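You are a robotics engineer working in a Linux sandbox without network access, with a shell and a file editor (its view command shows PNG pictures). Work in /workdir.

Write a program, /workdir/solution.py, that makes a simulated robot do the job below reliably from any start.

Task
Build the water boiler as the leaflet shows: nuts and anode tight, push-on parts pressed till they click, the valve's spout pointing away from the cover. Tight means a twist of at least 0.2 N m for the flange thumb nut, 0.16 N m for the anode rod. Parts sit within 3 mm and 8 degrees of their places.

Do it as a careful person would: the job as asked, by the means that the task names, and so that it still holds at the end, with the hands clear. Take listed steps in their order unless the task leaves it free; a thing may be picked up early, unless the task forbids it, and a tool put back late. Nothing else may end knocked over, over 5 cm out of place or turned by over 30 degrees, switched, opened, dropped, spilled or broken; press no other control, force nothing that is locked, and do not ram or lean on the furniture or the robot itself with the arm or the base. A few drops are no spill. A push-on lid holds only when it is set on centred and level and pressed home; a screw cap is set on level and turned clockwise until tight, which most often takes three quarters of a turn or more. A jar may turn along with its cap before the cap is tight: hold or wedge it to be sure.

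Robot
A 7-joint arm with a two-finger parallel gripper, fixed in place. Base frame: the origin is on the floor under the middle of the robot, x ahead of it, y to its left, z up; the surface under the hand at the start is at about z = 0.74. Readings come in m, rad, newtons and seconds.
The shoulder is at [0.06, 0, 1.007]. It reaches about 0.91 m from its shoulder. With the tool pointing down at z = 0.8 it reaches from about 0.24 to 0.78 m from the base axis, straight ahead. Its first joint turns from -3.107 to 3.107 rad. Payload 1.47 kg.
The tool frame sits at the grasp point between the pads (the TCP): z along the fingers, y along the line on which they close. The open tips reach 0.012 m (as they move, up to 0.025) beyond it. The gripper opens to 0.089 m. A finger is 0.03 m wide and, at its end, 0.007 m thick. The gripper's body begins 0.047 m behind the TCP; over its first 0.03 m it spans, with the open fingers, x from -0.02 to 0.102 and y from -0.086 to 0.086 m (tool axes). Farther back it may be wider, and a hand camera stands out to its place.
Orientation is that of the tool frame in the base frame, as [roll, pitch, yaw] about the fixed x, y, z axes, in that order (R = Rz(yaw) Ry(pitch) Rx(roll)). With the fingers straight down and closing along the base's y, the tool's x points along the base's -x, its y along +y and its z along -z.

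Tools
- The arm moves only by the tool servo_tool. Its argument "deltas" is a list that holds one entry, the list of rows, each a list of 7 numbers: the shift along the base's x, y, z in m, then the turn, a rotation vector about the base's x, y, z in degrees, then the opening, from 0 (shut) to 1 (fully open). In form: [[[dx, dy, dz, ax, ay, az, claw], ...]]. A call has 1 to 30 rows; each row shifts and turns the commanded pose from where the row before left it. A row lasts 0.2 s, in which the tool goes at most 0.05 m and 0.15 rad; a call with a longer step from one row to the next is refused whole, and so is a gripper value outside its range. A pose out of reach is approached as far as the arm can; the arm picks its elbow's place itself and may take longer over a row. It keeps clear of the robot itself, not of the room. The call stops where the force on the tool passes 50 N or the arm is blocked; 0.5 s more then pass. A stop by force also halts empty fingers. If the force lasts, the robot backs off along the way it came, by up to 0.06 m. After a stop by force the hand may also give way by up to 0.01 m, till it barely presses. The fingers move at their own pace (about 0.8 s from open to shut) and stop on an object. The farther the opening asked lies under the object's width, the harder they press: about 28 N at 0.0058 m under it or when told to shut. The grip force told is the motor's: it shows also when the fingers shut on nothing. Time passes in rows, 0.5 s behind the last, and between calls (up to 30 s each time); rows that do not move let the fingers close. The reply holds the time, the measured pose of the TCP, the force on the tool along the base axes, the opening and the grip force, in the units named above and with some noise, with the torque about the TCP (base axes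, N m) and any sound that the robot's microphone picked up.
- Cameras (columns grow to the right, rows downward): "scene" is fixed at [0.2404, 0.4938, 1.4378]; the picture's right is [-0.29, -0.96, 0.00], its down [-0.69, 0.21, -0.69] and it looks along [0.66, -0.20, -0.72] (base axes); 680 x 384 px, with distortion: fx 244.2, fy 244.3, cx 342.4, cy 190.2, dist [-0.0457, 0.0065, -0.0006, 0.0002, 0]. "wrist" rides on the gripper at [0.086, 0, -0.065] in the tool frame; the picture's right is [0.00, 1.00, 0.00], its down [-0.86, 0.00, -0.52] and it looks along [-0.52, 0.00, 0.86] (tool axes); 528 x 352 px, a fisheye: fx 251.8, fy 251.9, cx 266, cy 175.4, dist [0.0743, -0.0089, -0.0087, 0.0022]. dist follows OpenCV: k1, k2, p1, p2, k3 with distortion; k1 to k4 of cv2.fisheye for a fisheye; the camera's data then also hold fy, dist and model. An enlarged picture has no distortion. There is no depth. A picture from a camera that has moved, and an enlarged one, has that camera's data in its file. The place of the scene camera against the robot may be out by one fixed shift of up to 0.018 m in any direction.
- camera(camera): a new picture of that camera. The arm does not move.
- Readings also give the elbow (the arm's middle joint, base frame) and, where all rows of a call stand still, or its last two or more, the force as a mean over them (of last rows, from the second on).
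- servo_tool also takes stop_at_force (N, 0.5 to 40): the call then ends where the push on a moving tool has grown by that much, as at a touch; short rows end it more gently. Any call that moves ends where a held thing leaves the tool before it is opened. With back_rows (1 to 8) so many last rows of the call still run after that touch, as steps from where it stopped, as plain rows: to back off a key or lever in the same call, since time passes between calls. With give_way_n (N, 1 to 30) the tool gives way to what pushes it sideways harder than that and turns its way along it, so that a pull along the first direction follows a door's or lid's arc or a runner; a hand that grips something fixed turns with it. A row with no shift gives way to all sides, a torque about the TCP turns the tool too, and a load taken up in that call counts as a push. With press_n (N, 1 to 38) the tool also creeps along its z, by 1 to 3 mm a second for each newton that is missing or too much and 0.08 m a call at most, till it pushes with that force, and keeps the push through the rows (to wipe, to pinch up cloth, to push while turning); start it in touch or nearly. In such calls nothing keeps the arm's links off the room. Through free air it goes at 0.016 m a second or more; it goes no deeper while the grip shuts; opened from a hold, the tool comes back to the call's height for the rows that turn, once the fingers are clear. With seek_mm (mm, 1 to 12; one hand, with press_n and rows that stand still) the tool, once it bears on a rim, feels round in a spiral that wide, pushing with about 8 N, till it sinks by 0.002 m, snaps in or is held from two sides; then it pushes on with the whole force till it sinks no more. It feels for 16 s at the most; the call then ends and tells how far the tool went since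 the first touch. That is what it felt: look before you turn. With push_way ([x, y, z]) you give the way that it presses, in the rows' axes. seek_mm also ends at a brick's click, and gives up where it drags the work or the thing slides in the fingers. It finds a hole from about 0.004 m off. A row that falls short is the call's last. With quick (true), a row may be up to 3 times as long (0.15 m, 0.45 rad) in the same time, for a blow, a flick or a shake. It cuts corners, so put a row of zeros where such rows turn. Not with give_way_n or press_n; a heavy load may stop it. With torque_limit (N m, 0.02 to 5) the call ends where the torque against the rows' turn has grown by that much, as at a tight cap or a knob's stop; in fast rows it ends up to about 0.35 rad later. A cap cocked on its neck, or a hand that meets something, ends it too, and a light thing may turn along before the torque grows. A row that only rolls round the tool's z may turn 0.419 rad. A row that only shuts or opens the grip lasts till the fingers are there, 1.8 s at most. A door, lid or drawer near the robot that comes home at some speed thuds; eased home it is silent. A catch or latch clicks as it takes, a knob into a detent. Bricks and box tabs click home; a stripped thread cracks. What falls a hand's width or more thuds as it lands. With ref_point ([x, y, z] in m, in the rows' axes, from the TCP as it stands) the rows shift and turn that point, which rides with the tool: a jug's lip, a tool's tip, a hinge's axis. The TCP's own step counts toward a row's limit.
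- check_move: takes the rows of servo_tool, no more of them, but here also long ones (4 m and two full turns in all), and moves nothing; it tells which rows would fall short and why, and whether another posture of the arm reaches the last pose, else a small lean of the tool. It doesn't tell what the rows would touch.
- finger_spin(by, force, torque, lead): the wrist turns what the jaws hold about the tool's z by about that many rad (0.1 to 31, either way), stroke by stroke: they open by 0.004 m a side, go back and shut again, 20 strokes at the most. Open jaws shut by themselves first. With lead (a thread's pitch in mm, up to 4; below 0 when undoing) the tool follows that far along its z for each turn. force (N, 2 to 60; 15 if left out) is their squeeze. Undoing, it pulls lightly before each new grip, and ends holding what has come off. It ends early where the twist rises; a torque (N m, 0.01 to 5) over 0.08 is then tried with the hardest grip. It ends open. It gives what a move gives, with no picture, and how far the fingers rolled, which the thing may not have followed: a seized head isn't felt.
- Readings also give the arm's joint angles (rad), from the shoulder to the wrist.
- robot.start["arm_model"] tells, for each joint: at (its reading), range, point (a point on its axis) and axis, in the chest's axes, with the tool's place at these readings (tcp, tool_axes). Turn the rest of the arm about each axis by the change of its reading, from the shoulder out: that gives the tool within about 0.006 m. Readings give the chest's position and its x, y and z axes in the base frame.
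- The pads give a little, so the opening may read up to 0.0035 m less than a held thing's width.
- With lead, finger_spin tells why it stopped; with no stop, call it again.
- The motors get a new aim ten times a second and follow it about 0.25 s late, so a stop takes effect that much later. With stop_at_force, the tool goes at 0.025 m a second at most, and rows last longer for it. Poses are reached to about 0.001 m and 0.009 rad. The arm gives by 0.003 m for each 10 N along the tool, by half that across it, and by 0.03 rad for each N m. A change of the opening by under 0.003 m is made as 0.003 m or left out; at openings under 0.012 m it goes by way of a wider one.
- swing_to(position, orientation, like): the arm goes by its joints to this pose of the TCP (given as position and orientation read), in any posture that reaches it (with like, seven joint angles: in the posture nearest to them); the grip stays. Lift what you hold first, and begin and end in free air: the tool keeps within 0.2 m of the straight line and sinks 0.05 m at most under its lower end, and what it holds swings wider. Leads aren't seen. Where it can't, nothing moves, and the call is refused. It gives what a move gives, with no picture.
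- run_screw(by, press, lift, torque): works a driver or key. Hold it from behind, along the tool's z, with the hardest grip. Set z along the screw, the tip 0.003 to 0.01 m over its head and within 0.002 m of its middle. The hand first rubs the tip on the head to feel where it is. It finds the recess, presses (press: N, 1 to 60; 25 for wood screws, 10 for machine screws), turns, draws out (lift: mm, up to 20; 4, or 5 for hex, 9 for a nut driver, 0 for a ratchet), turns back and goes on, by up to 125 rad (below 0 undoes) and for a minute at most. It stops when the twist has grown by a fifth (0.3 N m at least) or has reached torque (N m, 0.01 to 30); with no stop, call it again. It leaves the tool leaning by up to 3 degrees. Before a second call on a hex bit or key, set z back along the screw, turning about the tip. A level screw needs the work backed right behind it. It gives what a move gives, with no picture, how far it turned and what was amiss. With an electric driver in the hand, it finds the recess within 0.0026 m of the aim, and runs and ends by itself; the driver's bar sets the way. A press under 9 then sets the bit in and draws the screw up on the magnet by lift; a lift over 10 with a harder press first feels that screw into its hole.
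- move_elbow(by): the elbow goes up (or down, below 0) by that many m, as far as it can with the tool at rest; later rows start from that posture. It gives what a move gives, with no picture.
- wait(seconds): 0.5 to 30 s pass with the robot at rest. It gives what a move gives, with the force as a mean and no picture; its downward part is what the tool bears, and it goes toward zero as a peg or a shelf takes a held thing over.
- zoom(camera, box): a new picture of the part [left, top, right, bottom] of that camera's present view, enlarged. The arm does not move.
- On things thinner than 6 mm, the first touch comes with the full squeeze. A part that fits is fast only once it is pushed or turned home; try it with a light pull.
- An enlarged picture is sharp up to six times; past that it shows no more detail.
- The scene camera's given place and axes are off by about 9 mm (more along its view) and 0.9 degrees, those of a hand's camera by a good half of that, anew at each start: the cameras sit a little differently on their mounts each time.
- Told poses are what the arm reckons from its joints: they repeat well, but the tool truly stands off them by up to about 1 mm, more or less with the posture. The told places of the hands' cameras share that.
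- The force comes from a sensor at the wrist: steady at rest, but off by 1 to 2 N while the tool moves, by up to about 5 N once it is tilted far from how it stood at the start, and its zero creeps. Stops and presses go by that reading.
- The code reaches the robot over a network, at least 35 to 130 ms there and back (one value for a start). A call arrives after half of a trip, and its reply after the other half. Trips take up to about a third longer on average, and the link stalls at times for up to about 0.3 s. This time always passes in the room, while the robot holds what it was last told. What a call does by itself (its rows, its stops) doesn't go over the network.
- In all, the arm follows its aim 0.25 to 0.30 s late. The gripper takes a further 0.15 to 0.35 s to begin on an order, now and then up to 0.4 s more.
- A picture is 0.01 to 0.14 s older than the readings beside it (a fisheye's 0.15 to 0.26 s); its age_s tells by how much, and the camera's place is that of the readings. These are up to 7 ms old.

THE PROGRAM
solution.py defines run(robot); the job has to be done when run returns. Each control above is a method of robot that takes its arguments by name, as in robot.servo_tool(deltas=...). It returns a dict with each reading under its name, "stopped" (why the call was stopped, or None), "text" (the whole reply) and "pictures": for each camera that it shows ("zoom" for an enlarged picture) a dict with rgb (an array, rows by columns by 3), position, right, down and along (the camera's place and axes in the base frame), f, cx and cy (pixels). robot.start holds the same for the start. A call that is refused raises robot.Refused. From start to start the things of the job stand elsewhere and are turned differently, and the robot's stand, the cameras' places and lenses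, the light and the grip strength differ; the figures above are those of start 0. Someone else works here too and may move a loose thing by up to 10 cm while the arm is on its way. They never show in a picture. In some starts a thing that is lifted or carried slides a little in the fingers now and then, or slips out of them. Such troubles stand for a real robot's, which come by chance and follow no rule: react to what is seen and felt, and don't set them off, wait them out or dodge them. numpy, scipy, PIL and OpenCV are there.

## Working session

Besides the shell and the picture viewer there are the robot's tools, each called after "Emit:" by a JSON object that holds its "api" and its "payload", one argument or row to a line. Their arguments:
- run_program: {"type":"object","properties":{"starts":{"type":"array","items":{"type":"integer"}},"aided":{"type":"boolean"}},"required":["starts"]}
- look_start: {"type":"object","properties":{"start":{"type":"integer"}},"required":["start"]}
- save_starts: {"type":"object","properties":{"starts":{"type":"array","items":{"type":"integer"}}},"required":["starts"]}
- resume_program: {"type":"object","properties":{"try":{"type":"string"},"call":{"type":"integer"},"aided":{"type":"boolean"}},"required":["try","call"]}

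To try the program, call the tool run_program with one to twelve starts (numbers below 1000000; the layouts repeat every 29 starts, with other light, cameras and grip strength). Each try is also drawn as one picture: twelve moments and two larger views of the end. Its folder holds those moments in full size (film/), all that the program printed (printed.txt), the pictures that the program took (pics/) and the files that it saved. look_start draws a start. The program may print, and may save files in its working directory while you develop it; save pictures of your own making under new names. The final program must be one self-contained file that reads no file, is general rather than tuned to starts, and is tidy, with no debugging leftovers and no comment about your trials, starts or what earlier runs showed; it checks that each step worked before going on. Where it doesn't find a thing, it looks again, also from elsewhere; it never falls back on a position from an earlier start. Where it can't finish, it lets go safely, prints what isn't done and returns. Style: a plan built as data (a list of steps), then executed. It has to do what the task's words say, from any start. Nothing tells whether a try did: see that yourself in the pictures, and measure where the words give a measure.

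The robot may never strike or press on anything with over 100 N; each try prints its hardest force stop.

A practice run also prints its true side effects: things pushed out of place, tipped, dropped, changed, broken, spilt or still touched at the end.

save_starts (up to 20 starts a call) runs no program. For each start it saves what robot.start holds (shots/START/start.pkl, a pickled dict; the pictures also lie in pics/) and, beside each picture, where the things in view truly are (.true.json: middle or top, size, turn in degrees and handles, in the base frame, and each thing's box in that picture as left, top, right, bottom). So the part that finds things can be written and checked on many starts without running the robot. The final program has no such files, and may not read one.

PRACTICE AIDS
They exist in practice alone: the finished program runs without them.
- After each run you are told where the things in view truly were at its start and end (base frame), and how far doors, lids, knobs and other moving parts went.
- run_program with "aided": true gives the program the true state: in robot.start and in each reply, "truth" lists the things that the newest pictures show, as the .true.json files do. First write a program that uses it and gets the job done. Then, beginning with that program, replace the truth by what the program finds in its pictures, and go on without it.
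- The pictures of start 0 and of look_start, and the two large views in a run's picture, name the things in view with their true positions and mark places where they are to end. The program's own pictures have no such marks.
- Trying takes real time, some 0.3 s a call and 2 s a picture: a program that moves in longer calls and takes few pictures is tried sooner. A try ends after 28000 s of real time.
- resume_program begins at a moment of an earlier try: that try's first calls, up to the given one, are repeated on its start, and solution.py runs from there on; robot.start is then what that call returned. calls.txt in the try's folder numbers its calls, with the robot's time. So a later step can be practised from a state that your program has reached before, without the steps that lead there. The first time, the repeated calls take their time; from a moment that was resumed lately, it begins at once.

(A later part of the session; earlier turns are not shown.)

View /workdir/v/a.png

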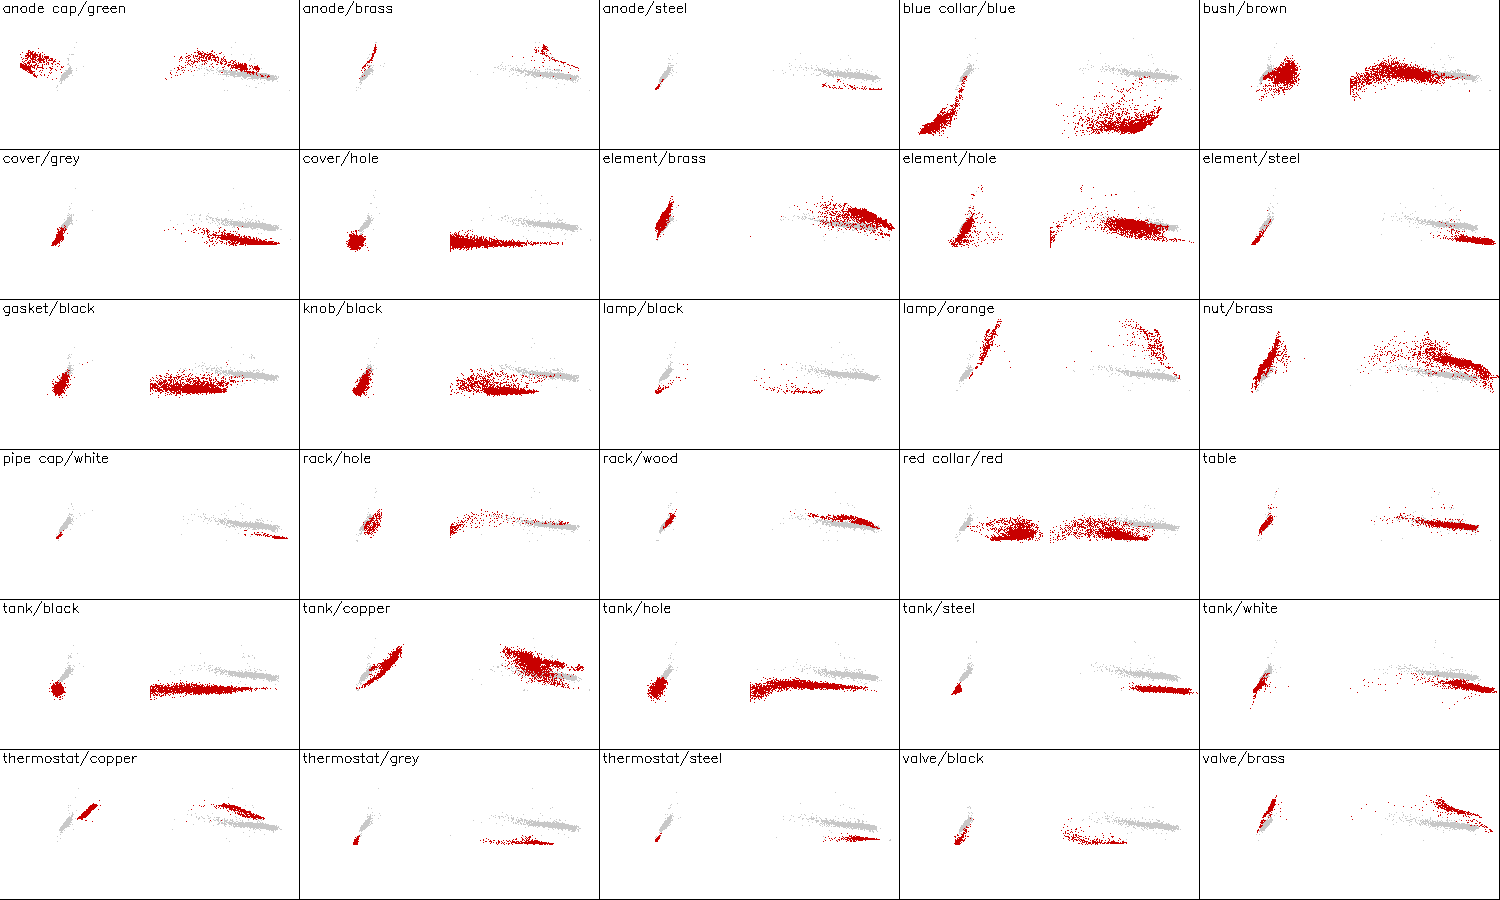

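```bash
cd /workdir && python3 - <<'EOF'
s=open('dev.py').read()
s="import os\nos.environ['OPENBLAS_NUM_THREADS']='1'; os.environ['OMP_NUM_THREADS']='1'\n"+s
s+='''
def lying(foot,axis,x=None):
    z=unit(axis); x=unit(np.cross(UP,z)) if x is None else unit(x-z*(z@x)); return pose_of(foot,np.c_[x,np.cross(z,x),z])
NAMES={'boiler tank':'tank','flange gasket':'gasket','heating element':'element','insulating bush':'bush','flange thumb nut':'nut','anode cap':'anode cap','terminal cover':'cover','thermostat knob':'knob','red pipe collar':'red collar','blue pipe collar':'blue collar','pipe end cap':'pipe cap','rod thermostat':'thermostat','anode rod':'anode','safety valve':'valve'}
def colour_samples(P,things,out,n=60):
    rng=np.random.default_rng(0)
    for p in P:
        vis=[(k,po) for k,po in things if p.holds(p.project(apply(po,SHAPES[k].skin))).any()]
        for k,po in vis:
            u=p.project(apply(po,SHAPES[k].skin)); lo,hi=np.clip(u.min(0)-14,3,524),np.clip(u.max(0)+14,3,524); px=rng.uniform(lo,hi,(400,2)); labs=[]
            for d in((0,0),(1.7,0),(-1.7,0),(0,1.7),(0,-1.7)):
                rays=p.rays(px+d); far=np.full(len(px),9.); lab=np.full(len(px),'table',object)
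                for k2,p2 in vis+[('hand',p.tool)]:
                    sh=SHAPES.get(k2) or hand_shape(p.width); t,wi=sh.cast(p2,p.eye,rays); m=t<far; far[m]=t[m]; lab[m]=np.array([k2+'/'+x.colour for x in sh.solids],object)[wi[m]]
                labs.append(lab)
            ok=np.all([l==labs[0] for l in labs],0); v=sample(p.tones,px[None])[0]
            for l in set(labs[0][ok]):
                if l.startswith(k+'/') or (l=='table' and k not in('element','stand','leaflet','anode')): out.setdefault(l,[]).append(v[ok&(labs[0]==l)][:n])
def fit_tone(v):
    w=np.ones(len(v))
    for _ in range(15):
        m=np.average(v,0,w); d=v-m; C=(d*w[:,None]).T@d/len(v); m2=(d@np.linalg.inv(C)*d).sum(1); w=(6+3)/(6+m2)
    L=np.linalg.cholesky(C+np.diag([.1,.015,.012])**2)
    return tuple(round(float(x),2) for x in np.r_[m,L[np.tril_indices(3)]])
'''
open('dev.py','w').write(s)
s=open('src/30_fit.py').read()
s=s.replace('''    def __init__(self, data, told_mount, mount, width):
''','''    def __init__(self, data, told_mount, mount, width, tint=(0, 0, 0)):
''').replace('''        self.width = width
''','''        self.width, self.tint = width, np.float32(tint)
''').replace('''    def pixel_size(self, point):''','''    @property
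    def tones(self):
        """Each pixel's brightness, yellowness and redness; the last two count from the table's tint."""
        red, green, blue = cv2.split(np.log(cv2.GaussianBlur(self.rgb, (0, 0), 0.8) + 12))
        return np.dstack([green, green - blue, red - green]) - self.tint

    @functools.cached_property
    def likeness(self):
        """For each colour, a picture of how like it the pixels are, from 0 to 1."""
        tones, odds = self.tones, {}
        for colour, numbers in COLOURS.items():
            spread = np.zeros((3, 3))
            spread[np.tril_indices(3)] = numbers[3:]
            off = cv2.transform(tones, np.linalg.inv(spread) @ np.c_[np.eye(3), -np.array(numbers[:3])])
            odds[colour] = (1 + np.einsum("ijk,ijk->ij", off, off) / 6) ** -2.25 / np.float32(np.linalg.det(spread) ** 0.5)
        best = functools.reduce(np.maximum, odds.values())
        return {colour: np.uint8(255 * odd / best) for colour, odd in odds.items()}

    def pixel_size(self, point):''')
open('src/30_fit.py','w').write(s)
EOF
cat > ex/col.py <<'EOF'
exec(open('/workdir/dev.py').read())
C=pickle.load(open('data/cal.pkl','rb')); out={}
for s,(M,T) in C.items():
    D=survey_data(s); P=[Picture(d,D['told'],M,.0887) for d in D['tiles']]
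    th=[(NAMES[t['name']],standing_at(*t['centre'][:2],t['foot_top_z'][0],t['yaw']*DEG)) for t in D['truth'].values() if t['name'] in NAMES and t['tilt']<3 and NAMES[t['name']] not in('anode','valve','thermostat')]
    if s==0: th+=[('thermostat',lying((.6697,.0619,.76),(-.275,-.961,0))),('anode',lying((.2237,-.2512,.739),(.98,.048,.19))),('valve',lying((.451,.3465,.754),(.105,.994,0),np.array((-.94,.1,-.33)))),('lamp',lying((.4466,-.1363,.7485),(-.68,-.733,0))),('anode cap',standing_at(.365,.217)),('pipe cap',standing_at(.398,.518)),('rack',standing_at(.537,-.237,.74,-92*DEG))]
    a=np.concatenate([p.tones[::4,::4,1:].reshape(-1,2) for p in P]); w=np.clip(a[:,0]+a[:,1],0,1)**3
    H,ex,ey=np.histogram2d(a[:,0],a[:,1],100,[[-.2,.8]]*2,weights=w); i,j=np.unravel_index(ndimage.gaussian_filter(H,1.5).argmax(),H.shape); ref=np.float32([0,ex[i]+.005,ey[j]+.005])
    for p in P:
        p.tint=ref; X=np.c_[np.random.uniform(-.3,.1,60),np.random.uniform(.3,.6,60),np.zeros(60)]
        if s in(0,7,10,8,18,19,22,23,24,27) and p.eye[0]<.2: u=p.project(X[p.sees(X)]); out.setdefault('x/floor',[]).append(sample(p.tones,u[None])[0] if len(u) else np.zeros((0,3)))
    colour_samples(P,th,out)
out={k:np.concatenate(v) for k,v in out.items()}; pickle.dump(out,open('data/col.pkl','wb'))
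by={}
for k,v in out.items():
    if k in('element/hole','tank/hole'): continue
    by.setdefault(k.split('/')[-1],[]).append(v[np.random.permutation(len(v))[:2500]])
txt='''
# ---------------------------------------------------------------- colours

# Mean brightness, yellowness and redness (see Picture.tones), then the lower triangle of their spread.
COLOURS = {
'''+''.join(f'    "{k}": {fit_tone(np.concatenate(v))},\n' for k,v in sorted(by.items()))+'}\n\n\n'
print(txt); open('src/25_colours.py','w').write(txt)
EOF
time python3 ex/col.py
```

```text
# ---------------------------------------------------------------- colours

# Mean brightness, yellowness and redness (see Picture.tones), then the lower triangle of their spread.
COLOURS = {
    "black": (3.7, -0.24, -0.11, 0.33, -0.02, 0.06, -0.02, 0.02, 0.03),
    "blue": (4.26, -0.85, -0.55, 0.3, 0.01, 0.09, -0.03, 0.1, 0.05),
    "brass": (4.89, 0.19, 0.02, 0.34, -0.09, 0.07, -0.06, 0.03, 0.03),
    "brown": (3.77, 0.02, 0.33, 0.4, -0.0, 0.07, -0.04, 0.03, 0.06),
    "copper": (4.34, 0.21, 0.41, 0.26, -0.06, 0.09, -0.06, 0.07, 0.04),
    "floor": (4.72, -0.15, -0.07, 0.19, -0.0, 0.02, -0.0, 0.0, 0.02),
    "green": (4.44, 0.16, -0.61, 0.42, -0.06, 0.05, -0.09, -0.03, 0.09),
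    "grey": (4.77, -0.29, -0.16, 0.29, -0.02, 0.03, -0.02, 0.02, 0.02),
    "hole": (3.11, -0.26, -0.13, 0.44, -0.01, 0.1, -0.01, 0.07, 0.06),
    "orange": (4.72, 0.5, 0.37, 0.27, -0.11, 0.19, -0.08, 0.07, 0.03),
    "red": (3.92, -0.16, 0.92, 0.31, -0.03, 0.05, -0.09, -0.04, 0.11),
    "steel": (5.21, -0.27, -0.15, 0.24, -0.01, 0.03, -0.02, 0.01, 0.02),
    "table": (4.82, -0.01, -0.0, 0.26, -0.01, 0.03, -0.02, 0.01, 0.02),
    "white": (5.21, -0.22, -0.13, 0.23, -0.02, 0.03, -0.02, 0.02, 0.02),
    "wood": (4.78, 0.07, 0.08, 0.3, -0.03, 0.04, -0.03, 0.02, 0.02),
}



real	0m18.642s
user	0m18.026s
sys	0m0.516s
```

```bash
cd /workdir && python3 - <<'EOF'
s=open('src/30_fit.py').read()
s=s.replace('''        self.rgb = np.asarray(data["rgb"], np.float32)
''','''        self.rgb = np.asarray(data["rgb"], np.uint8)
''').replace("np.log(cv2.GaussianBlur(self.rgb, (0, 0), 0.7) + 25)","np.log(cv2.GaussianBlur(np.float32(self.rgb), (0, 0), 0.7) + 25)").replace("np.log(cv2.GaussianBlur(self.rgb, (0, 0), 0.8) + 12)","np.log(cv2.GaussianBlur(np.float32(self.rgb), (0, 0), 0.8) + 12)")
s=s.replace('''"""For each colour, a picture of how like it the pixels are, from 0 to 1."""
        tones, odds = self.tones, {}''','''"""For each colour, a half-size picture of how like it the pixels are, from 0 to 255."""
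        tones, odds = self.tones[::2, ::2].copy(), {}''')
s=s.replace('''def camera_pose(data):''','''def colour_match(pictures, shape, pose, others=()):
    """How well the pictures show the shape's colours where it is in view, from 0 to 1."""
    values = {}
    for picture in pictures:
        pixels = picture.project(apply(pose, shape.skin))
        pixels = np.random.default_rng(0).uniform(pixels.min(0), pixels.max(0), (900, 2))
        rays = picture.rays(pixels)
        far, which = shape.cast(pose, picture.eye, rays)
        seen = which >= 0
        seen[seen] = picture.sees(picture.eye + rays[seen] * far[seen, None], others)
        for k, (column, row) in zip(which[seen], np.rint(pixels[seen] / 2).astype(int)):
            colour = shape.solids[k].colour
            values.setdefault(colour, []).append(picture.likeness[colour][row, column] / 255)
    groups = [group for colour, group in values.items() if colour != "hole"]
    return np.average([np.mean(g) for g in groups], weights=[len(g) ** 0.5 for g in groups]) if groups else 0.0


def camera_pose(data):''')
open('src/30_fit.py','w').write(s)
s=open('src/20_parts.py').read()
s=s.rstrip()[:-1]+'''    "leaflet": Shape(Block("white", (0, -180, 0), (3, 180, 310), place=turn(y=20 * DEG))),
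}

# How a thing can lie: the angle of its axis from upright and its roll about that axis, in degrees.
UPRIGHT, UPSIDE_DOWN, ON_SIDE = (0, 0), (180, 0), (90, 0)
RESTS = {
    "element": [UPRIGHT, (60.5, 0), (150.6, 0), UPSIDE_DOWN],
    "anode": [(84.6, 0), UPSIDE_DOWN],
    "thermostat": [ON_SIDE, (79.7, 0)],
    "valve": [(90, 70), (90, -70), UPRIGHT, UPSIDE_DOWN],
    **dict.fromkeys(["anode cap", "cover", "lamp", "knob", "pipe cap"], [UPRIGHT, ON_SIDE, UPSIDE_DOWN]),
    **dict.fromkeys(["gasket", "bush", "nut", "blue collar", "red collar"], [UPRIGHT, ON_SIDE]),
    **dict.fromkeys(["tank", "rack", "stand", "leaflet"], [UPRIGHT]),
}


def resting(kind, rest):
    """The pose of a thing that lies in this way on the plane z = 0, with its middle over the origin."""
    pose = turn(y=rest[0] * DEG) @ turn(z=rest[1] * DEG)
    middle = apply(pose, SHAPES[kind].middle * UP)
    return shift(-middle[0], -middle[1], -apply(pose, SHAPES[kind].skin)[:, 2].min()) @ pose


'''
open('src/20_parts.py','w').write(s)
EOF
cat > src/60_find.py <<'EOF'
# ---------------------------------------------------------------- finding things

class TopView:
    """The table as seen from straight above, put together from several pictures."""

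    CELL, CORNER, SIZE = 2 * MM, np.array([-0.6, -1.1]), np.array([950, 1150])

    def __init__(self, pictures):
        self.pictures = pictures
        self.unexplained = [np.full(p.likeness["table"].shape, 255, np.uint8) for p in pictures]
        for picture, mask in zip(pictures, self.unexplained):
            self.blank(picture, mask, hand_shape(picture.width), picture.tool)

    @staticmethod
    def blank(picture, mask, shape, pose):
        for skin in shape.skins:
            points = apply(pose, skin)
            points = points[(points - picture.eye) @ picture.camera[:3, 2] > 0.02]
            if len(points):
                cv2.fillConvexPoly(mask, cv2.convexHull(np.int32(np.rint(picture.project(points) / 2))), 0)

    def explain(self, shape, pose):
        """Leaves the pixels of a known thing out of all later searches."""
        for picture, mask in zip(self.pictures, self.unexplained):
            self.blank(picture, mask, shape, pose)

    def place(self, cells):
        return self.CORNER + self.CELL * np.asarray(cells)

    def layer(self, colour, z):
        """How like a colour the level plane at height z looks, by cells along x and y."""
        sums = np.zeros((*self.SIZE, 2), np.float32)
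        for picture, mask in zip(self.pictures, self.unexplained):
            rows, columns = picture.rgb.shape[:2]
            corners = picture.on_plane([(0, 0), (columns, 0), (0, rows), (columns, rows)], z)[:, :2]
            cells = np.clip((corners - self.CORNER) / self.CELL, 0, self.SIZE).astype(int)
            low, size = cells.min(0), np.ptp(cells, axis=0)
            if size.min() > 0:
                plane = np.column_stack([(0, self.CELL, 0), (self.CELL, 0, 0), np.r_[self.place(low), z] - picture.eye])
                lens = np.array([[picture.f, 0, picture.centre[0]], [0, picture.f, picture.centre[1]], [0, 0, 2]])
                sums[low[0]:low[0] + size[0], low[1]:low[1] + size[1]] += cv2.warpPerspective(
                    np.dstack([picture.likeness[colour] & mask, mask]), lens @ picture.camera[:3, :3].T @ plane,
                    (int(size[1]), int(size[0])), flags=cv2.INTER_LINEAR | cv2.WARP_INVERSE_MAP)
        return sums[..., 0] / np.maximum(sums[..., 1], 255)

    def guesses(self, kind, rest, floor, region, count):
        """The likeliest poses of a thing that lies in some way at height floor, each with its score."""
        patches, anchor, yaws = pattern(kind, rest)
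        layers = [self.layer(colour, floor + z) for colour, z, _, _ in patches]
        size = np.sqrt(np.linalg.eigvalsh(np.cov(patches[0][2][patches[0][3] > 0].T))[0]) / self.CELL
        stride = max(1, int(size / 3))
        likely = cv2.blur(layers[0], (int(2 * size) | 1,) * 2) * region
        cells = np.argwhere(likely[::stride, ::stride] > 0.25) * stride
        cells = cells[np.argsort(-likely[tuple(cells.T)])[:4000]]
        scores = np.zeros((len(cells), len(yaws)))
        for k, yaw in enumerate(yaws):
            for layer, (_, _, probes, weights) in zip(layers, patches):
                steps = np.rint(probes @ turn(z=yaw)[:2, :2].T / self.CELL).astype(int) @ [self.SIZE[1], 1]
                scores[:, k] += layer.take((cells @ [self.SIZE[1], 1])[:, None] + steps, mode="clip") @ weights
        found = []
        while len(found) < count and scores.size and scores.max() > 0.12:
            best, k = np.unravel_index(scores.argmax(), scores.shape)
            found.append((scores[best, k], standing_at(*self.place(cells[best]), floor, yaws[k]) @ anchor))
            near = norm(cells - cells[best]) < max(3 * size, 8)
            scores[np.ix_(near, np.abs(wrap(yaws - yaws[k])) < 2)] = 0
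        return found


@functools.lru_cache(maxsize=None)
def pattern(kind, rest):
    """A lying thing from above: patches of (colour, height, probes, weights), its pose at them, and its turns.

    Probes with a weight below zero lie just outside the patch, where its colour should end.
    """
    shape, pose = SHAPES[kind], resting(kind, rest)
    axis = np.linspace(-1, 1, 121) * (1.15 * shape.reach + 10 * MM)
    flat = np.stack(np.meshgrid(axis, axis, indexing="ij"), -1).reshape(-1, 2)
    rays = unit(np.c_[flat, np.full(len(flat), -20.0)])
    far, which = shape.cast(pose, 20 * UP, rays)
    heights = np.where(which < 0, 0, 20 + np.minimum(far, 30) * rays[:, 2])
    colours = np.array([s.colour for s in shape.solids] + [""])[which]
    bands = np.rint((heights - np.median(heights[which >= 0])) / 0.03)
    masks = sorted(((colours == c) & (bands == b) for c, b in sorted(set(zip(colours, bands))) if c), key=np.sum, reverse=True)
    masks = [mask for mask in masks if mask.sum() * (axis[1] - axis[0]) ** 2 > 30 * MM ** 2]
    centre, chance, patches = flat[masks[0]].mean(0), np.random.default_rng(0), []
    for mask in masks:
        colour, weight = colours[mask][0], mask.sum() ** 0.5 / sum(m.sum() ** 0.5 for m in masks)
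        gap = ndimage.distance_transform_edt(~mask.reshape(121, 121)).ravel() * (axis[1] - axis[0])
        round_it = (gap > 2 * MM) & (gap < 6 * MM + 0.1 * shape.reach) & (colours != colour)
        probes = np.vstack([chance.choice(flat[m], 60) for m in (mask, round_it) if m.any()]) - centre
        patches.append((colour, heights[mask].mean(), probes, np.repeat([weight, -0.8 * weight], 60)[:len(probes)] / 60))
    turned = rest[0] % 180 or kind == "valve" or any(isinstance(s, Block) for s in shape.solids)
    yaws = np.linspace(0, 2 * np.pi, int(np.clip(shape.reach / MM, 20, 72)) if turned else 1, endpoint=False)
    return patches, shift(*-centre) @ pose, yaws


def table_tint(pictures):
    """The yellowness and redness of the commonest warm colour in the pictures."""
    tones = np.concatenate([p.tones[::4, ::4, 1:].reshape(-1, 2) for p in pictures])
    counts, bins, _ = np.histogram2d(*tones.T, 100, [[-0.2, 0.8]] * 2, weights=np.clip(tones.sum(1), 0, 1) ** 3)
    peak = np.unravel_index(ndimage.gaussian_filter(counts, 1.5).argmax(), counts.shape)
    return np.float32([0, *(bins[list(peak)] + 0.005)])


def table_outline(view):
    """The corners of the table top, and a mask of its cells."""
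    bare = np.uint8(cv2.blur(view.layer("table", TABLE_Z), (5, 5)) > 0.6)
    bare = cv2.morphologyEx(bare, cv2.MORPH_OPEN, np.ones((15, 15), np.uint8))
    _, labels, stats, _ = cv2.connectedComponentsWithStats(cv2.dilate(bare, np.ones((31, 31), np.uint8)))
    if len(stats) < 2:
        raise Trouble("the table was not seen")
    cells = np.argwhere((labels == 1 + stats[1:, cv2.CC_STAT_AREA].argmax()) & (bare > 0))
    corners = cv2.boxPoints(cv2.minAreaRect(np.int32(cells)))
    return view.place(corners), cv2.fillConvexPoly(np.zeros_like(bare), np.int32(corners[:, ::-1]), 1)


EOF
python3 - <<'EOF'
s=open('/workdir/src/10_solids.py').read()
s=s.replace('''        self.skin = np.vstack([s.skin(max(3 * MM, 0.1 * np.ptp(s.skin(0.05), axis=0).max())) for s in solids])
''','''        self.skins = [s.skin(max(3 * MM, 0.1 * np.ptp(s.skin(0.05), axis=0).max())) for s in solids]
        self.skin = np.vstack(self.skins)
''').replace("int(2 * np.pi * (r + t * dr) / gap) + 3,","4 * (int(np.pi * (r + t * dr) / 2 / gap) + 1),")
open('/workdir/src/10_solids.py','w').write(s)
EOF
cat >> dev.py <<'EOF'
def tiles(s):
    M,T=pickle.load(open('/workdir/data/cal.pkl','rb'))[s]; D=survey_data(s); P=[Picture(d,D['told'],M,.0887) for d in D['tiles']]; t=table_tint(P)
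    for p in P: p.tint=t
    return D,P,T
def rgbmosaic(P,z=.74,cell=.002):
    X,Y=np.meshgrid(np.arange(1.2,-.3,-cell),np.arange(1.1,-.8,-cell),indexing='ij'); G=np.stack([X,Y,0*X+z],-1); im=np.zeros((*X.shape,3),'u1'); best=np.full(X.shape,1e9)
    for p in P:
        u=p.project(G); d=norm(u-[264,240]); m=p.holds(u)&(d<best); im[m]=sample(p.rgb,u)[m][:,::-1]; best[m]=d[m]
    return im,lambda q:np.int32(np.stack([(1.1-q[...,1])/cell,(1.2-q[...,0])/cell],-1))
ALL=[0,7,10,21,1,4,8,13,18,19,22,23,24,25,27,28]
EOF
rm -f v/a.png; time python3 - <<'EOF'
exec(open('/workdir/dev.py').read())
ims=[]
for s in ALL:
    D,P,T=tiles(s); t0=time.time(); V=TopView(P); c,reg=table_outline(V); im,px=rgbmosaic(P,cell=.006); cv2.polylines(im,[px(c)],True,(0,255,0))
    g=V.guesses('tank',UPRIGHT,.74,reg,3); V.explain(SHAPES['tank'],T); l=V.guesses('leaflet',UPRIGHT,.74,reg,2)
    print(s,[(round(a,2),round(norm((p-T)[:3,3])/MM),round(turn_between(T,p)[2]/DEG)) for a,p in g],[round(a,2) for a,p in l],round(time.time()-t0,1))
    if l: cv2.polylines(im,[px(apply(l[0][1],[[0,-.18,0],[0,.18,0],[.1,0,0]]))],True,(0,0,255))
    ims.append(im)
mont(ims,'v/a.png',4)
EOF
```

```text
0 [(np.float64(0.62), 3, 1), (np.float64(0.43), 1, -174), (np.float64(0.38), 559, -169)] [np.float64(0.49), np.float64(0.49)] 1.8
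7 [(np.float64(0.62), 4, 0), (np.float64(0.44), 4, -180), (np.float64(0.41), 637, -15)] [np.float64(0.49), np.float64(0.49)] 1.7
10 [(np.float64(0.48), 6, -1), (np.float64(0.38), 5, 179), (np.float64(0.38), 581, -111)] [np.float64(0.4), np.float64(0.4)] 1.6
21 [(np.float64(0.34), 8, 2), (np.float64(0.28), 535, 27), (np.float64(0.28), 511, -3)] [np.float64(0.29), np.float64(0.28)] 1.6
1 [(np.float64(0.59), 5, -2), (np.float64(0.43), 11, 178), (np.float64(0.35), 263, 8)] [np.float64(0.48), np.float64(0.48)] 1.6
4 [(np.float64(0.61), 4, 1), (np.float64(0.41), 6, -174), (np.float64(0.37), 342, -169)] [np.float64(0.42), np.float64(0.41)] 1.4
8 [(np.float64(0.54), 8, -1), (np.float64(0.42), 6, -176), (np.float64(0.39), 380, -11)] [np.float64(0.49), np.float64(0.48)] 1.5
13 [(np.float64(0.45), 12, 3), (np.float64(0.35), 11, -177), (np.float64(0.34), 273, -7)] [np.float64(0.41), np.float64(0.4)] 1.4
18 [(np.float64(0.59), 7, 3), (np.float64(0.43), 7, -172), (np.float64(0.37), 469, 18)] [np.float64(0.48), np.float64(0.47)] 1.5
19 [(np.float64(0.51), 6, 0), (np.float64(0.37), 538, 10), (np.float64(0.36), 566, -165)] [np.float64(0.41), np.float64(0.36)] 1.4
22 [(np.float64(0.49), 6, -1), (np.float64(0.34), 11, 179), (np.float64(0.32), 458, -121)] [np.float64(0.4), np.float64(0.38)] 1.6
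23 [(np.float64(0.49), 3, -2), (np.float64(0.36), 14, -172), (np.float64(0.34), 335, -92)] [np.float64(0.43), np.float64(0.4)] 1.3
24 [(np.float64(0.56), 9, 0), (np.float64(0.41), 581, 15), (np.float64(0.41), 611, -165)] [np.float64(0.44), np.float64(0.43)] 1.5
25 [(np.float64(0.53), 11, 0), (np.float64(0.41), 333, -100), (np.float64(0.37), 3, 180)] [np.float64(0.49), np.float64(0.46)] 1.4
27 [(np.float64(0.65), 7, 2), (np.float64(0.43), 7, -178), (np.float64(0.39), 484, 167)] [np.float64(0.49), np.float64(0.48)] 1.5
28 [(np.float64(0.52), 6, 3), (np.float64(0.38), 13, 173), (np.float64(0.32), 300, -2)] [np.float64(0.5), np.float64(0.48)] 1.5
real	0m28.214s
user	0m27.783s
sys	0m0.418s
```

View /workdir/v/a.png

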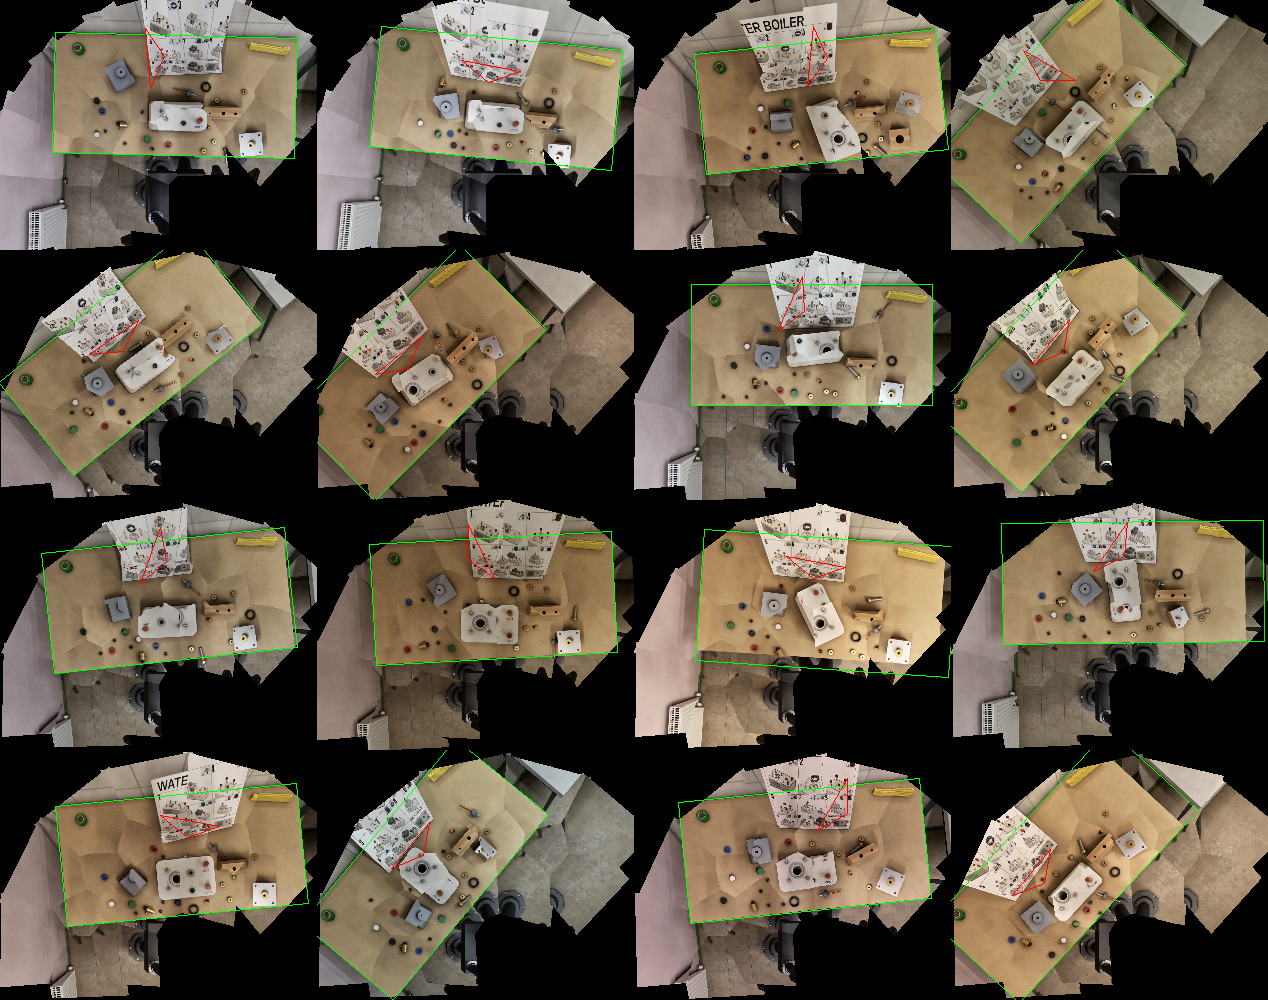

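```bash
cd /workdir && cat > ex/dims3.py <<'EOF'
exec(open('/workdir/dev.py').read())
D,P,T=tiles(0); ims=[]
def views(sh,po,n=5,P=P): return sorted(P,key=lambda p:-p.holds(p.project(apply(po,sh.skin))).mean()+.1*norm(p.eye-po[:3,3]))[:n]
def crop(p,sh,po,sc):
    im=draw(p,[(sh,po)],sc); u=p.project(apply(po,sh.middle))*sc; return cv2.getRectSubPix(im,(400,400),tuple(np.clip(u,200,528*sc-200)))
def go(make,d,fixed,po,play,sc,n=4):
    sh=make(**d); V=views(sh,po,n); po,q=fit_shape(V,sh,po,play); d,pp,_=fit_dims(make,d,fixed,[(p,0) for p in V],[po],[3,3,.01,.01,.01,2],P[0].camera@np.eye(4) if 0 else inverse(P[0].tool)@P[0].camera,0,sig=4); ims.append(crop(V[0],make(**d),pp[0],sc)); print(q,pp[0][:3,3],fit_shape(V,make(**d),pp[0],[.01]*6)[1])
go(lambda w,h,a:Shape(Block("white",(0,-w,0),(1.5,w,h),place=turn(y=a*DEG))),dict(w=210,h=297,a=20),[],standing_at(.757,-.02,.74,1*DEG),[15,15,0,0,4,3],.76)
go(lambda l,w,h,a,b,c,ra,rb,rc:Shape(Block("wood",(-l,-w,0),(l,w,h)),hole(ra,h,at(a,0)),hole(rb,h,at(b,0)),hole(rc,h,at(c,0))),dict(l=90,w=27,h=87,a=-60,b=6,c=64,ra=4,rb=8.5,rc=6.5),[],standing_at(.537,-.237,.74,-92*DEG),[5,5,0,0,0,3],1.3,3)
go(lambda w,h,r,t,rh:Shape(Block("grey",(-w,-w,0),(w,w,h)),rod("grey",r,h+.15,t),hole(rh,t)),dict(w=63,h=64,r=24,t=78,rh=5.6),['t'],standing_at(.729,.37,.74,119*DEG),[2,2,0,0,0,1],1.5,3)
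mont(ims,'v/a.png',3)
for t in D['truth'].values(): print(t['name'],t['size'])
EOF
rm -f v/a.png; python3 ex/dims3.py | sort -u
```

```text
0.6579348882539543 [ 0.5377 -0.2365  0.74  ] 0.7992954239918945
0.8395023672527618 [ 0.7557 -0.0201  0.744 ] 0.928081330191344
0.8406616122105497 [0.7284 0.3703 0.74  ] 0.8413701747694323
anode rod [0.029, 0.029, 0.089]
blue pipe collar [0.036, 0.036, 0.011]
boiler tank [0.32, 0.18, 0.144]
flange gasket [0.058, 0.058, 0.012]
flange thumb nut [0.027, 0.027, 0.014]
heating element [0.112, 0.112, 0.094]
insulating bush [0.018, 0.018, 0.012]
red pipe collar [0.036, 0.036, 0.011]
rod thermostat [0.038, 0.038, 0.137]
terminal cover [0.126, 0.126, 0.078]
thermostat knob [0.034, 0.034, 0.018]
{'l': 89.04, 'w': 27.42, 'h': 89.97, 'a': -59.4, 'b': 5.4, 'c': 62.37, 'ra': 3.42, 'rb': 7.87, 'rc': 5.83} rms [0.35 0.47 0.37]
{'w': 210.91, 'h': 297.0, 'a': 24.51} rms [0.29 0.18 0.28 0.4 ]
{'w': 62.65, 'h': 64.95, 'r': 23.93, 't': 78.0, 'rh': 5.5} rms [0.39 0.6  0.33]
```

```bash
cd /workdir && python3 - <<'EOF'
s=open('src/20_parts.py').read()
s=s.replace('Block("white", (0, -180, 0), (3, 180, 310), place=turn(y=20 * DEG))','Block("white", (0, -211, 0), (1.5, 211, 300), place=turn(y=25 * DEG))')
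s=s.replace('''Block("wood", (-90, -27, 0), (90, 27, 87)),
                  hole(4, 87, at(-60, 0)), hole(8.5, 87, at(6, 0)), hole(6.5, 87, at(64, 0))),''','''Block("wood", (-89, -27.5, 0), (89, 27.5, 90)),
                  hole(3.5, 90, at(-59.4, 0)), hole(8, 90, at(5.4, 0)), hole(6, 90, at(62.4, 0))),''')
s=s.replace('Block("grey", (-63, -63, 0), (63, 63, 64)), rod("grey", 24, 64.15, 78)','Block("grey", (-62.8, -62.8, 0), (62.8, 62.8, 64.5)), rod("grey", 24, 64.65, 78)')
open('src/20_parts.py','w').write(s)
s=open('src/60_find.py').read()
s=s.replace('''        found = []
        while len(found) < count''','''        if kind == "leaflet":
            scores *= np.abs(wrap(yaws - heading(self.place(cells).T)[:, None])) < 40 * DEG
        found = []
        while len(found) < count''')
s+='''def lying_frame(pose):
    """Level axes, with x along the heading of the pose's axis."""
    return turn(z=heading(pose[:3, 2]))


def measure(pictures, kind, pose, others, slack):
    """Fits a thing at rest, which may be slack mm from the pose; returns its pose and how sure that is."""
    shape = SHAPES[kind]
    skin = apply(pose, shape.skin[::len(shape.skin) // 60 + 1])
    others = [(s, p) for s, p in others if norm(apply(p, s.middle) - skin.mean(0)) < s.reach + shape.reach + 0.12]
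    shown = sorted(((p.sees(skin, others).mean(), k) for k, p in enumerate(pictures)), reverse=True)
    pictures = [pictures[k] for share, k in shown[:3] if share > max(0.3, 0.6 * shown[0][0])]
    if not pictures:
        return pose, None
    lies, swing = abs(pose[2, 2]) < 0.95, min(slack * MM / shape.reach / DEG, 12)
    roll = 12 if lies and kind == "valve" else 0
    pose, share = fit_shape(pictures, shape, pose, (slack, slack, 3 if kind == "element" else 0.7, roll, 3 * lies, swing),
                            lying_frame(pose), others)
    return pose, share * np.sqrt(min(1, colour_match(pictures, shape, pose, others) / 0.6))


'''
open('src/60_find.py','w').write(s)
EOF
cat > ex/det.py <<'EOF'
exec(open('/workdir/dev.py').read())
STOCK={'tank':1,'leaflet':1,'cover':1,'element':1,'rack':1,'stand':1,'thermostat':1,'gasket':1,'blue collar':1,'red collar':1,'anode cap':1,'anode':1,'valve':1,'knob':1,'pipe cap':1,'lamp':1,'bush':4,'nut':4}
def one(s):
    D,P,T=tiles(s); t0=time.time(); V=TopView(P); c,reg=table_outline(V); reg=cv2.dilate(reg,np.ones((41,41),'u1')); known=[]; txt=''
    for kind,n in STOCK.items():
        G=[g+(r,) for r in RESTS[kind] for g in V.guesses(kind,r,.74,reg,n+2)]; oth=[(SHAPES[k],p) for k,p in known]; G.sort(key=lambda g:-g[0])
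        F=sorted([(*measure(P,kind,g[1],oth,3+SHAPES[kind].reach/MM/20)[::-1],g[0],g[2]) for g in G[:n+4]],key=lambda f:-(f[0] or 0)); got=[]; rest=[]
        for f in F:
            if any(norm(apply(f[1],SHAPES[kind].middle)-apply(g[1],SHAPES[kind].middle))<.02 for g in got): continue
            (got if len(got)<n else rest).append(f)
        for f in got:
            if (f[0] or 0)>.4: known.append((kind,f[1])); V.explain(SHAPES[kind],f[1])
        tr=[np.array(t['centre'][:2]) for t in D['truth'].values() if NAMES.get(t['name'])==kind]
        err=max([min([norm(apply(f[1],SHAPES[kind].middle)[:2]-t) for f in got]+[1]) for t in tr]+[0])/MM
        txt+=' %2d/%2d%s'%(99*(got[-1][0] or 0) if len(got)==n else 0,99*(rest[0][0] or 0) if rest else 0,'!' if err>3 else ' ')
    print('%2d'%s,txt,round(time.time()-t0),flush=True); return s,known
if __name__=='__main__':
    cv2.setNumThreads(1); print('  ',''.join(' %-6s'%k.replace(' ','')[:6] for k in STOCK))
    import multiprocessing as mp
    pickle.dump(dict(mp.get_context('fork').Pool(2).map(one,[int(a) for a in sys.argv[1:]] or ALL,1)),open('data/found.pkl','wb'))
EOF
python3 ex/det.py
```

```text
    tank   leafle cover  elemen rack   stand  thermo gasket blueco redcol anodec anode  valve  knob   pipeca lamp   bush   nut   
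 0  82/10  83/56  82/18  90/38  75/34  19/18  79/28  91/57  89/ 0  89/ 0  77/23  38/25! 82/36  96/36  91/47  82/ 0  84/ 0  76/73! 12
 7  76/ 5  40/22  77/24  17/14! 72/35  22/21  76/22  76/31  84/ 0  79/ 0  74/19  25/22  79/21  30/12! 89/24  82/ 0  61/ 0  68/ 0! 13
10  86/ 7  73/26  81/20  88/26  72/28  72/16  79/31  94/40  86/ 0  85/ 0  81/19  55/25! 89/31  92/44  38/17  84/36  86/ 0  76/73! 12
21  80/14  20/19  76/31  91/19  69/52  28/10  78/64  69/67! 83/19  84/17  81/25  35/33  81/42  93/42  29/22  82/37  81/ 0  65/45! 13
 4  87/34  45/19  87/21  81/20  83/58  33/20  85/23  77/33  87/ 0  85/ 0  78/18  35/29  78/44  94/37  90/59  89/ 0  79/ 0  50/44! 12
 1  84/22  73/49  85/27  91/29  77/35  22/18  88/50  74/42! 87/ 0  87/ 0  78/21  34/31  83/50  95/22  89/10  88/ 0  83/ 0  76/73! 13
 8  86/29  30/27  77/32  90/35  71/35  19/ 9  82/29  91/51  90/ 0  88/ 0  81/23  36/29  79/32  83/70  31/17  84/42  85/ 0  75/70  12
13  79/22  86/24  69/24  86/ 5  75/44   9/ 7  81/48  94/29  86/ 0  81/ 0  72/14  32/27  78/28  83/50  14/10  82/ 0  70/ 0  82/69! 12
18  83/24  72/38  61/24  90/32  61/28  19/16  74/36  83/65  59/26  71/ 0  57/28  25/25  65/33  78/44  62/13  73/14  64/ 0! 76/66! 12
19  79/15  27/24  88/37  91/42  61/36  17/16  66/37  86/67  80/ 0  85/ 0  73/18  48/30  68/51  73/51  32/31  79/34  68/ 0  77/76! 12
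22  78/15  23/22  90/43  91/27  21/19  21/11  78/24  59/30! 89/ 0  81/ 0  72/19  58/38  75/30  88/47  39/ 2  82/52  78/ 0  78/41! 12
23  81/30  48/28  73/39  59/21  72/39  25/19  70/23  62/43! 84/ 0  73/ 0  72/18  36/30  75/50  72/43  85/15  67/30  66/ 0! 67/65! 12
24  83/13  26/18  76/23  89/36  64/31  22/ 7  77/23  93/30  90/ 0  84/ 0  82/30  39/39! 80/31  92/32  37/27  84/25  81/ 0  72/ 0! 12
25  81/28  45/34  73/22  70/14  76/32  12/11  67/37  78/20  72/ 0  81/ 0  72/12  28/27  73/27  80/21  80/40  74/ 0  77/ 0  72/67  12
27  88/31  77/42  90/23  95/23  87/48  18/ 0  90/38  96/65  92/ 0  90/ 0  85/28  31/31! 90/36  95/62  94/42  92/22  89/ 0  85/80! 12
28  77/21  70/24  89/34  92/ 8  29/10  19/18  85/25  81/38! 90/ 0  87/ 0  86/25  34/31! 83/27  91/47  39/23  79/25  76/ 0  73/70! 13
```

```bash
cd /workdir && cat > ex/show.py <<'EOF'
exec(open('/workdir/dev.py').read())
F=pickle.load(open('data/found.pkl','rb')); ims=[]
for s in map(int,sys.argv[1:]):
    D,P,T=tiles(s); im,px=rgbmosaic(P,cell=.0022)
    for k,po in F[s]:
        sk=apply(po,SHAPES[k].skin); h=cv2.convexHull(px(sk+.006*unit(sk-sk.mean(0)))); cv2.polylines(im,[h],True,(0,255,0)); cv2.putText(im,k[:5],tuple(map(int,h[:,0].max(0))),0,.35,(255,0,0))
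    for t in D['truth'].values():
        k=NAMES.get(t['name'])
        if k and min([norm(apply(po,SHAPES[k].middle)[:2]-t['centre'][:2]) for kk,po in F[s] if kk==k]+[1])>.003: cv2.circle(im,tuple(map(int,px(np.array(t['centre'])))),16,(0,0,255))
    ims.append(im[90:530,90:790])
mont(ims,'v/a.png',2)
EOF
rm -f v/a.png; python3 ex/show.py 7 22 23 24
```

```text
(no output)
```

View /workdir/v/a.png

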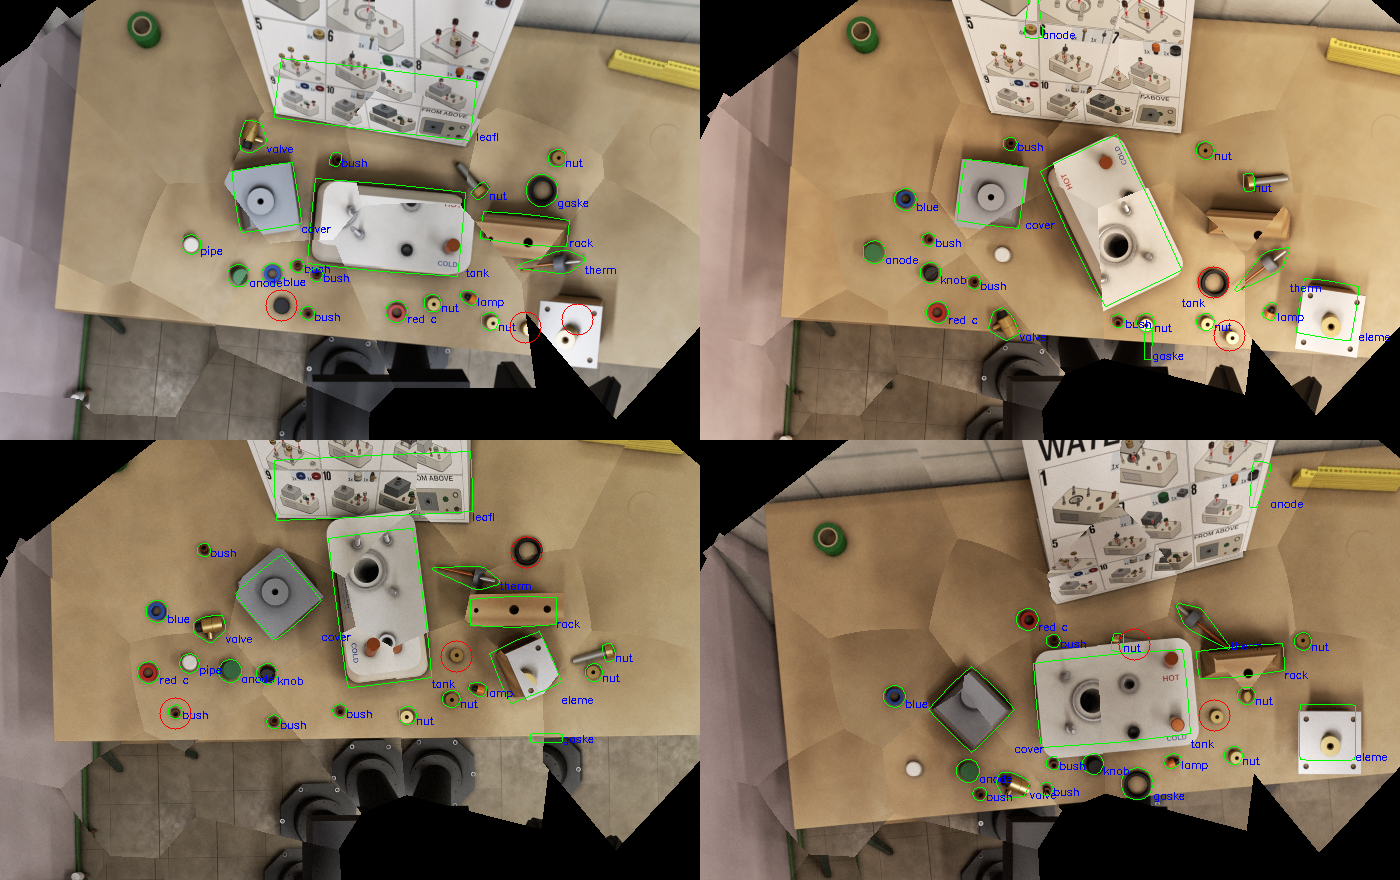

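```bash
cd /workdir && python3 - <<'EOF'
s=open('src/60_find.py').read()
a=s.index("        size = np.sqrt(np.linalg.eigvalsh"); b=s.index("        scores = np.zeros((len(cells)")
s=s[:a]+'''        size = SHAPES[kind].reach / self.CELL
        stride = max(1, int(size / 20))
        likely = cv2.filter2D(layers[0], -1, spun) * (off_table < 0.7 * size)
        cells = np.argwhere(likely[::stride, ::stride] > 0.05) * stride
        cells = cells[np.argsort(-likely[tuple(cells.T)])[:4000]]
'''+s[b:]
s=s.replace("floor, region, count)","floor, off_table, count)").replace("patches, anchor, yaws = pattern","patches, spun, anchor, yaws = pattern").replace("< max(3 * size, 8)","< max(0.6 * size, 8)")
s=s.replace('''    return patches, shift(*-centre) @ pose, yaws
''','''    radii = np.rint(norm(patches[0][2]) / TopView.CELL).astype(int)
    rings = np.rint(np.hypot(*np.mgrid[-radii.max():radii.max() + 1, -radii.max():radii.max() + 1])).astype(int)
    spun = (np.bincount(radii, patches[0][3], rings.max() + 1) / np.maximum(np.bincount(rings.ravel()), 1))[rings]
    return patches, spun, shift(*-centre) @ pose, yaws
''').replace('''patches of (colour, height, probes, weights), its pose at them, and its turns.

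    Probes with a weight below zero lie just outside the patch, where its colour should end.
''','''its patches, the largest of them spun round, its pose at them, and its turns.

    A patch is (colour, height, probes, weights). Probes with a weight below zero lie just outside
    the patch, where its colour should end.
''')
s=s.replace('''cv2.fillConvexPoly(np.zeros_like(bare), np.int32(corners[:, ::-1]), 1)
''','''cv2.distanceTransform(beyond, cv2.DIST_L2, 3)
''').replace('''    return view.place(corners), ''','''    beyond = cv2.fillConvexPoly(np.ones_like(bare), np.int32(corners[:, ::-1]), 0)
    return view.place(corners), ''').replace("and a mask of its cells.","and for each cell how many cells it lies off the table.")
open('src/60_find.py','w').write(s)
s=open('src/20_parts.py').read()
s=s.replace('"nut": Shape(tube("brass", 4.2, 13.3, 0, 14)),','"nut": Shape(tube("brass", 4.2, 13.3, 0, 14), hole(4.1, 13.8)),').replace('rod("steel", 7.5, 0, 76','rod("zinc", 7.5, 0, 76')
open('src/20_parts.py','w').write(s)
s=open('src/25_colours.py').read()
s=s.replace('    "wood"','    "zinc": (4.7, -0.2, -0.12, 0.4, -0.02, 0.04, -0.02, 0.02, 0.02),\n    "wood"')
open('src/25_colours.py','w').write(s)
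s=open('ex/det.py').read().replace(" reg=cv2.dilate(reg,np.ones((41,41),'u1'));","")
open('ex/det.py','w').write(s)
EOF
cat > ex/col.py <<'EOF'
exec(open('/workdir/dev.py').read())
F=pickle.load(open('data/found.pkl','rb')); out={}
for s,th in F.items():
    D,P,T=tiles(s)
    for p in P:
        X=np.c_[np.random.uniform(-.3,.1,60),np.random.uniform(.3,.6,60),np.zeros(60)] if s in(0,7,10,8,18,19,22,23,24,27) else np.c_[np.random.uniform(.3,.6,60),np.random.uniform(-1,-.5,60),np.zeros(60)]
        if (p.eye[0]<.2 and X[0,1]>0) or (p.eye[1]<-.3 and X[0,1]<0): u=p.project(X[p.sees(X)]); out.setdefault('x/floor',[]).append(sample(p.tones,u[None])[0] if len(u) else np.zeros((0,3)))
    colour_samples(P,th,out)
out={k:np.concatenate(v) for k,v in out.items()}; pickle.dump(out,open('data/col.pkl','wb'))
by={}
for k,v in out.items():
    if k in('element/hole','tank/hole','leaflet/white'): continue
    by.setdefault(k.split('/')[-1],[]).append(v[np.random.permutation(len(v))[:2500]])
txt='''# ---------------------------------------------------------------- colours

# Mean brightness, yellowness and redness (see Picture.tones), then the lower triangle of their spread.
COLOURS = {
'''+''.join(f'    "{k}": {fit_tone(np.concatenate(v))},\n' for k,v in sorted(by.items())).replace('-0.0,','0.0,')+'}\n\n\n'
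print(txt); open('src/25_colours.py','w').write(txt)
EOF
python3 ex/det.py
```

```text
    tank   leafle cover  elemen rack   stand  thermo gasket blueco redcol anodec anode  valve  knob   pipeca lamp   bush   nut   
 0  82/16   0/ 0  83/18  90/33  75/34  18/17  77/23  91/57  89/ 8  89/ 9  77/25  35/29! 82/36  96/33  91/48  82/28  84/ 0  54/ 0! 13
 7  76/ 7   0/ 0  77/38  39/14! 72/19  23/19  58/20  76/51  84/ 8  79/ 7  74/19  69/25  79/21  89/50  89/23  79/23  61/ 0   0/ 0! 13
10  86/ 5   0/ 0  79/22  88/ 0  72/30  71/16  78/23  93/64  86/11  85/12  81/19  35/32! 89/31  92/55  90/14  84/36  86/ 0  75/73! 13
21  81/ 4   0/ 0  76/25  91/19  69/29  10/ 9  68/33  90/71  83/ 6  84/17  81/25  40/35  81/42  93/42  26/19  82/37  81/ 0  45/39! 14
 1  85/32   0/ 0  90/26  91/29  77/35  26/26  84/50  92/60  87/19  87/23  78/21  91/35  83/50  95/43  89/24  88/25  83/ 0  78/57  13
 4  87/28   0/ 0  87/18  80/19  83/36  29/18  80/36  78/35  87/25  84/29  78/18  56/40  78/44  94/50  90/53  89/46  79/ 0  60/44! 13
 8  86/25   0/ 0  77/33  90/ 7  71/34  33/27  80/33  91/51  90/12  88/ 9  81/23  41/30  79/32  83/32  83/24  84/42  85/ 0  48/ 0! 13
13  83/22   0/ 0  68/25  86/ 5  75/38  14/10  73/39  94/32  86/ 9  81/11  72/14  72/46  78/19  83/48  88/33  82/39  70/ 0  55/51! 13
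18  83/26   0/ 0  67/26  90/28  61/28  33/16  73/36  83/53  59/26  74/ 9  57/28  42/26  65/33  78/62  62/29  73/42  64/ 0! 66/ 0! 12
19  79/18   0/ 0  88/37  91/39  61/33  30/14  66/36  86/67  80/13  85/11  74/18  75/31  68/51  73/51  76/51  81/34  68/ 0  77/39  13
22  78/ 9   0/ 0  90/42  91/30  21/19  23/19  69/31  89/63  89/ 8  81/16  72/19  25/25  75/30  88/55  14/10  82/52  78/ 0  45/42! 13
23  71/27   0/ 0  73/20  58/35  72/36  32/22  69/38  85/62  84/14  73/30  72/21  59/38  75/50  72/45  85/36  67/32  66/ 0! 48/ 0! 14
24  82/11   0/ 0  75/22  89/36  64/22  14/ 7  72/40  92/55  90/11  84/11  82/30  84/34  80/31  92/33  83/52  84/25  81/ 0   0/ 0! 13
25  81/28   0/ 0  80/22  71/26  76/34  21/12  60/35  89/20  72/ 7  81/10  72/25  71/38  73/27  80/51  80/60  74/48  77/ 0  73/ 9  13
27  88/31   0/ 0  90/25  95/23  87/40  18/14  86/40  96/65  92/13  90/ 9  85/28  42/31! 90/36  95/63  94/29  92/50  89/ 0  86/84! 13
28  77/29   0/ 0  89/31  92/ 9  29/29  22/16  85/22  92/41  90/11  87/11  86/25  49/31! 83/27  91/40  89/20  79/54  76/ 0  76/53! 14
```

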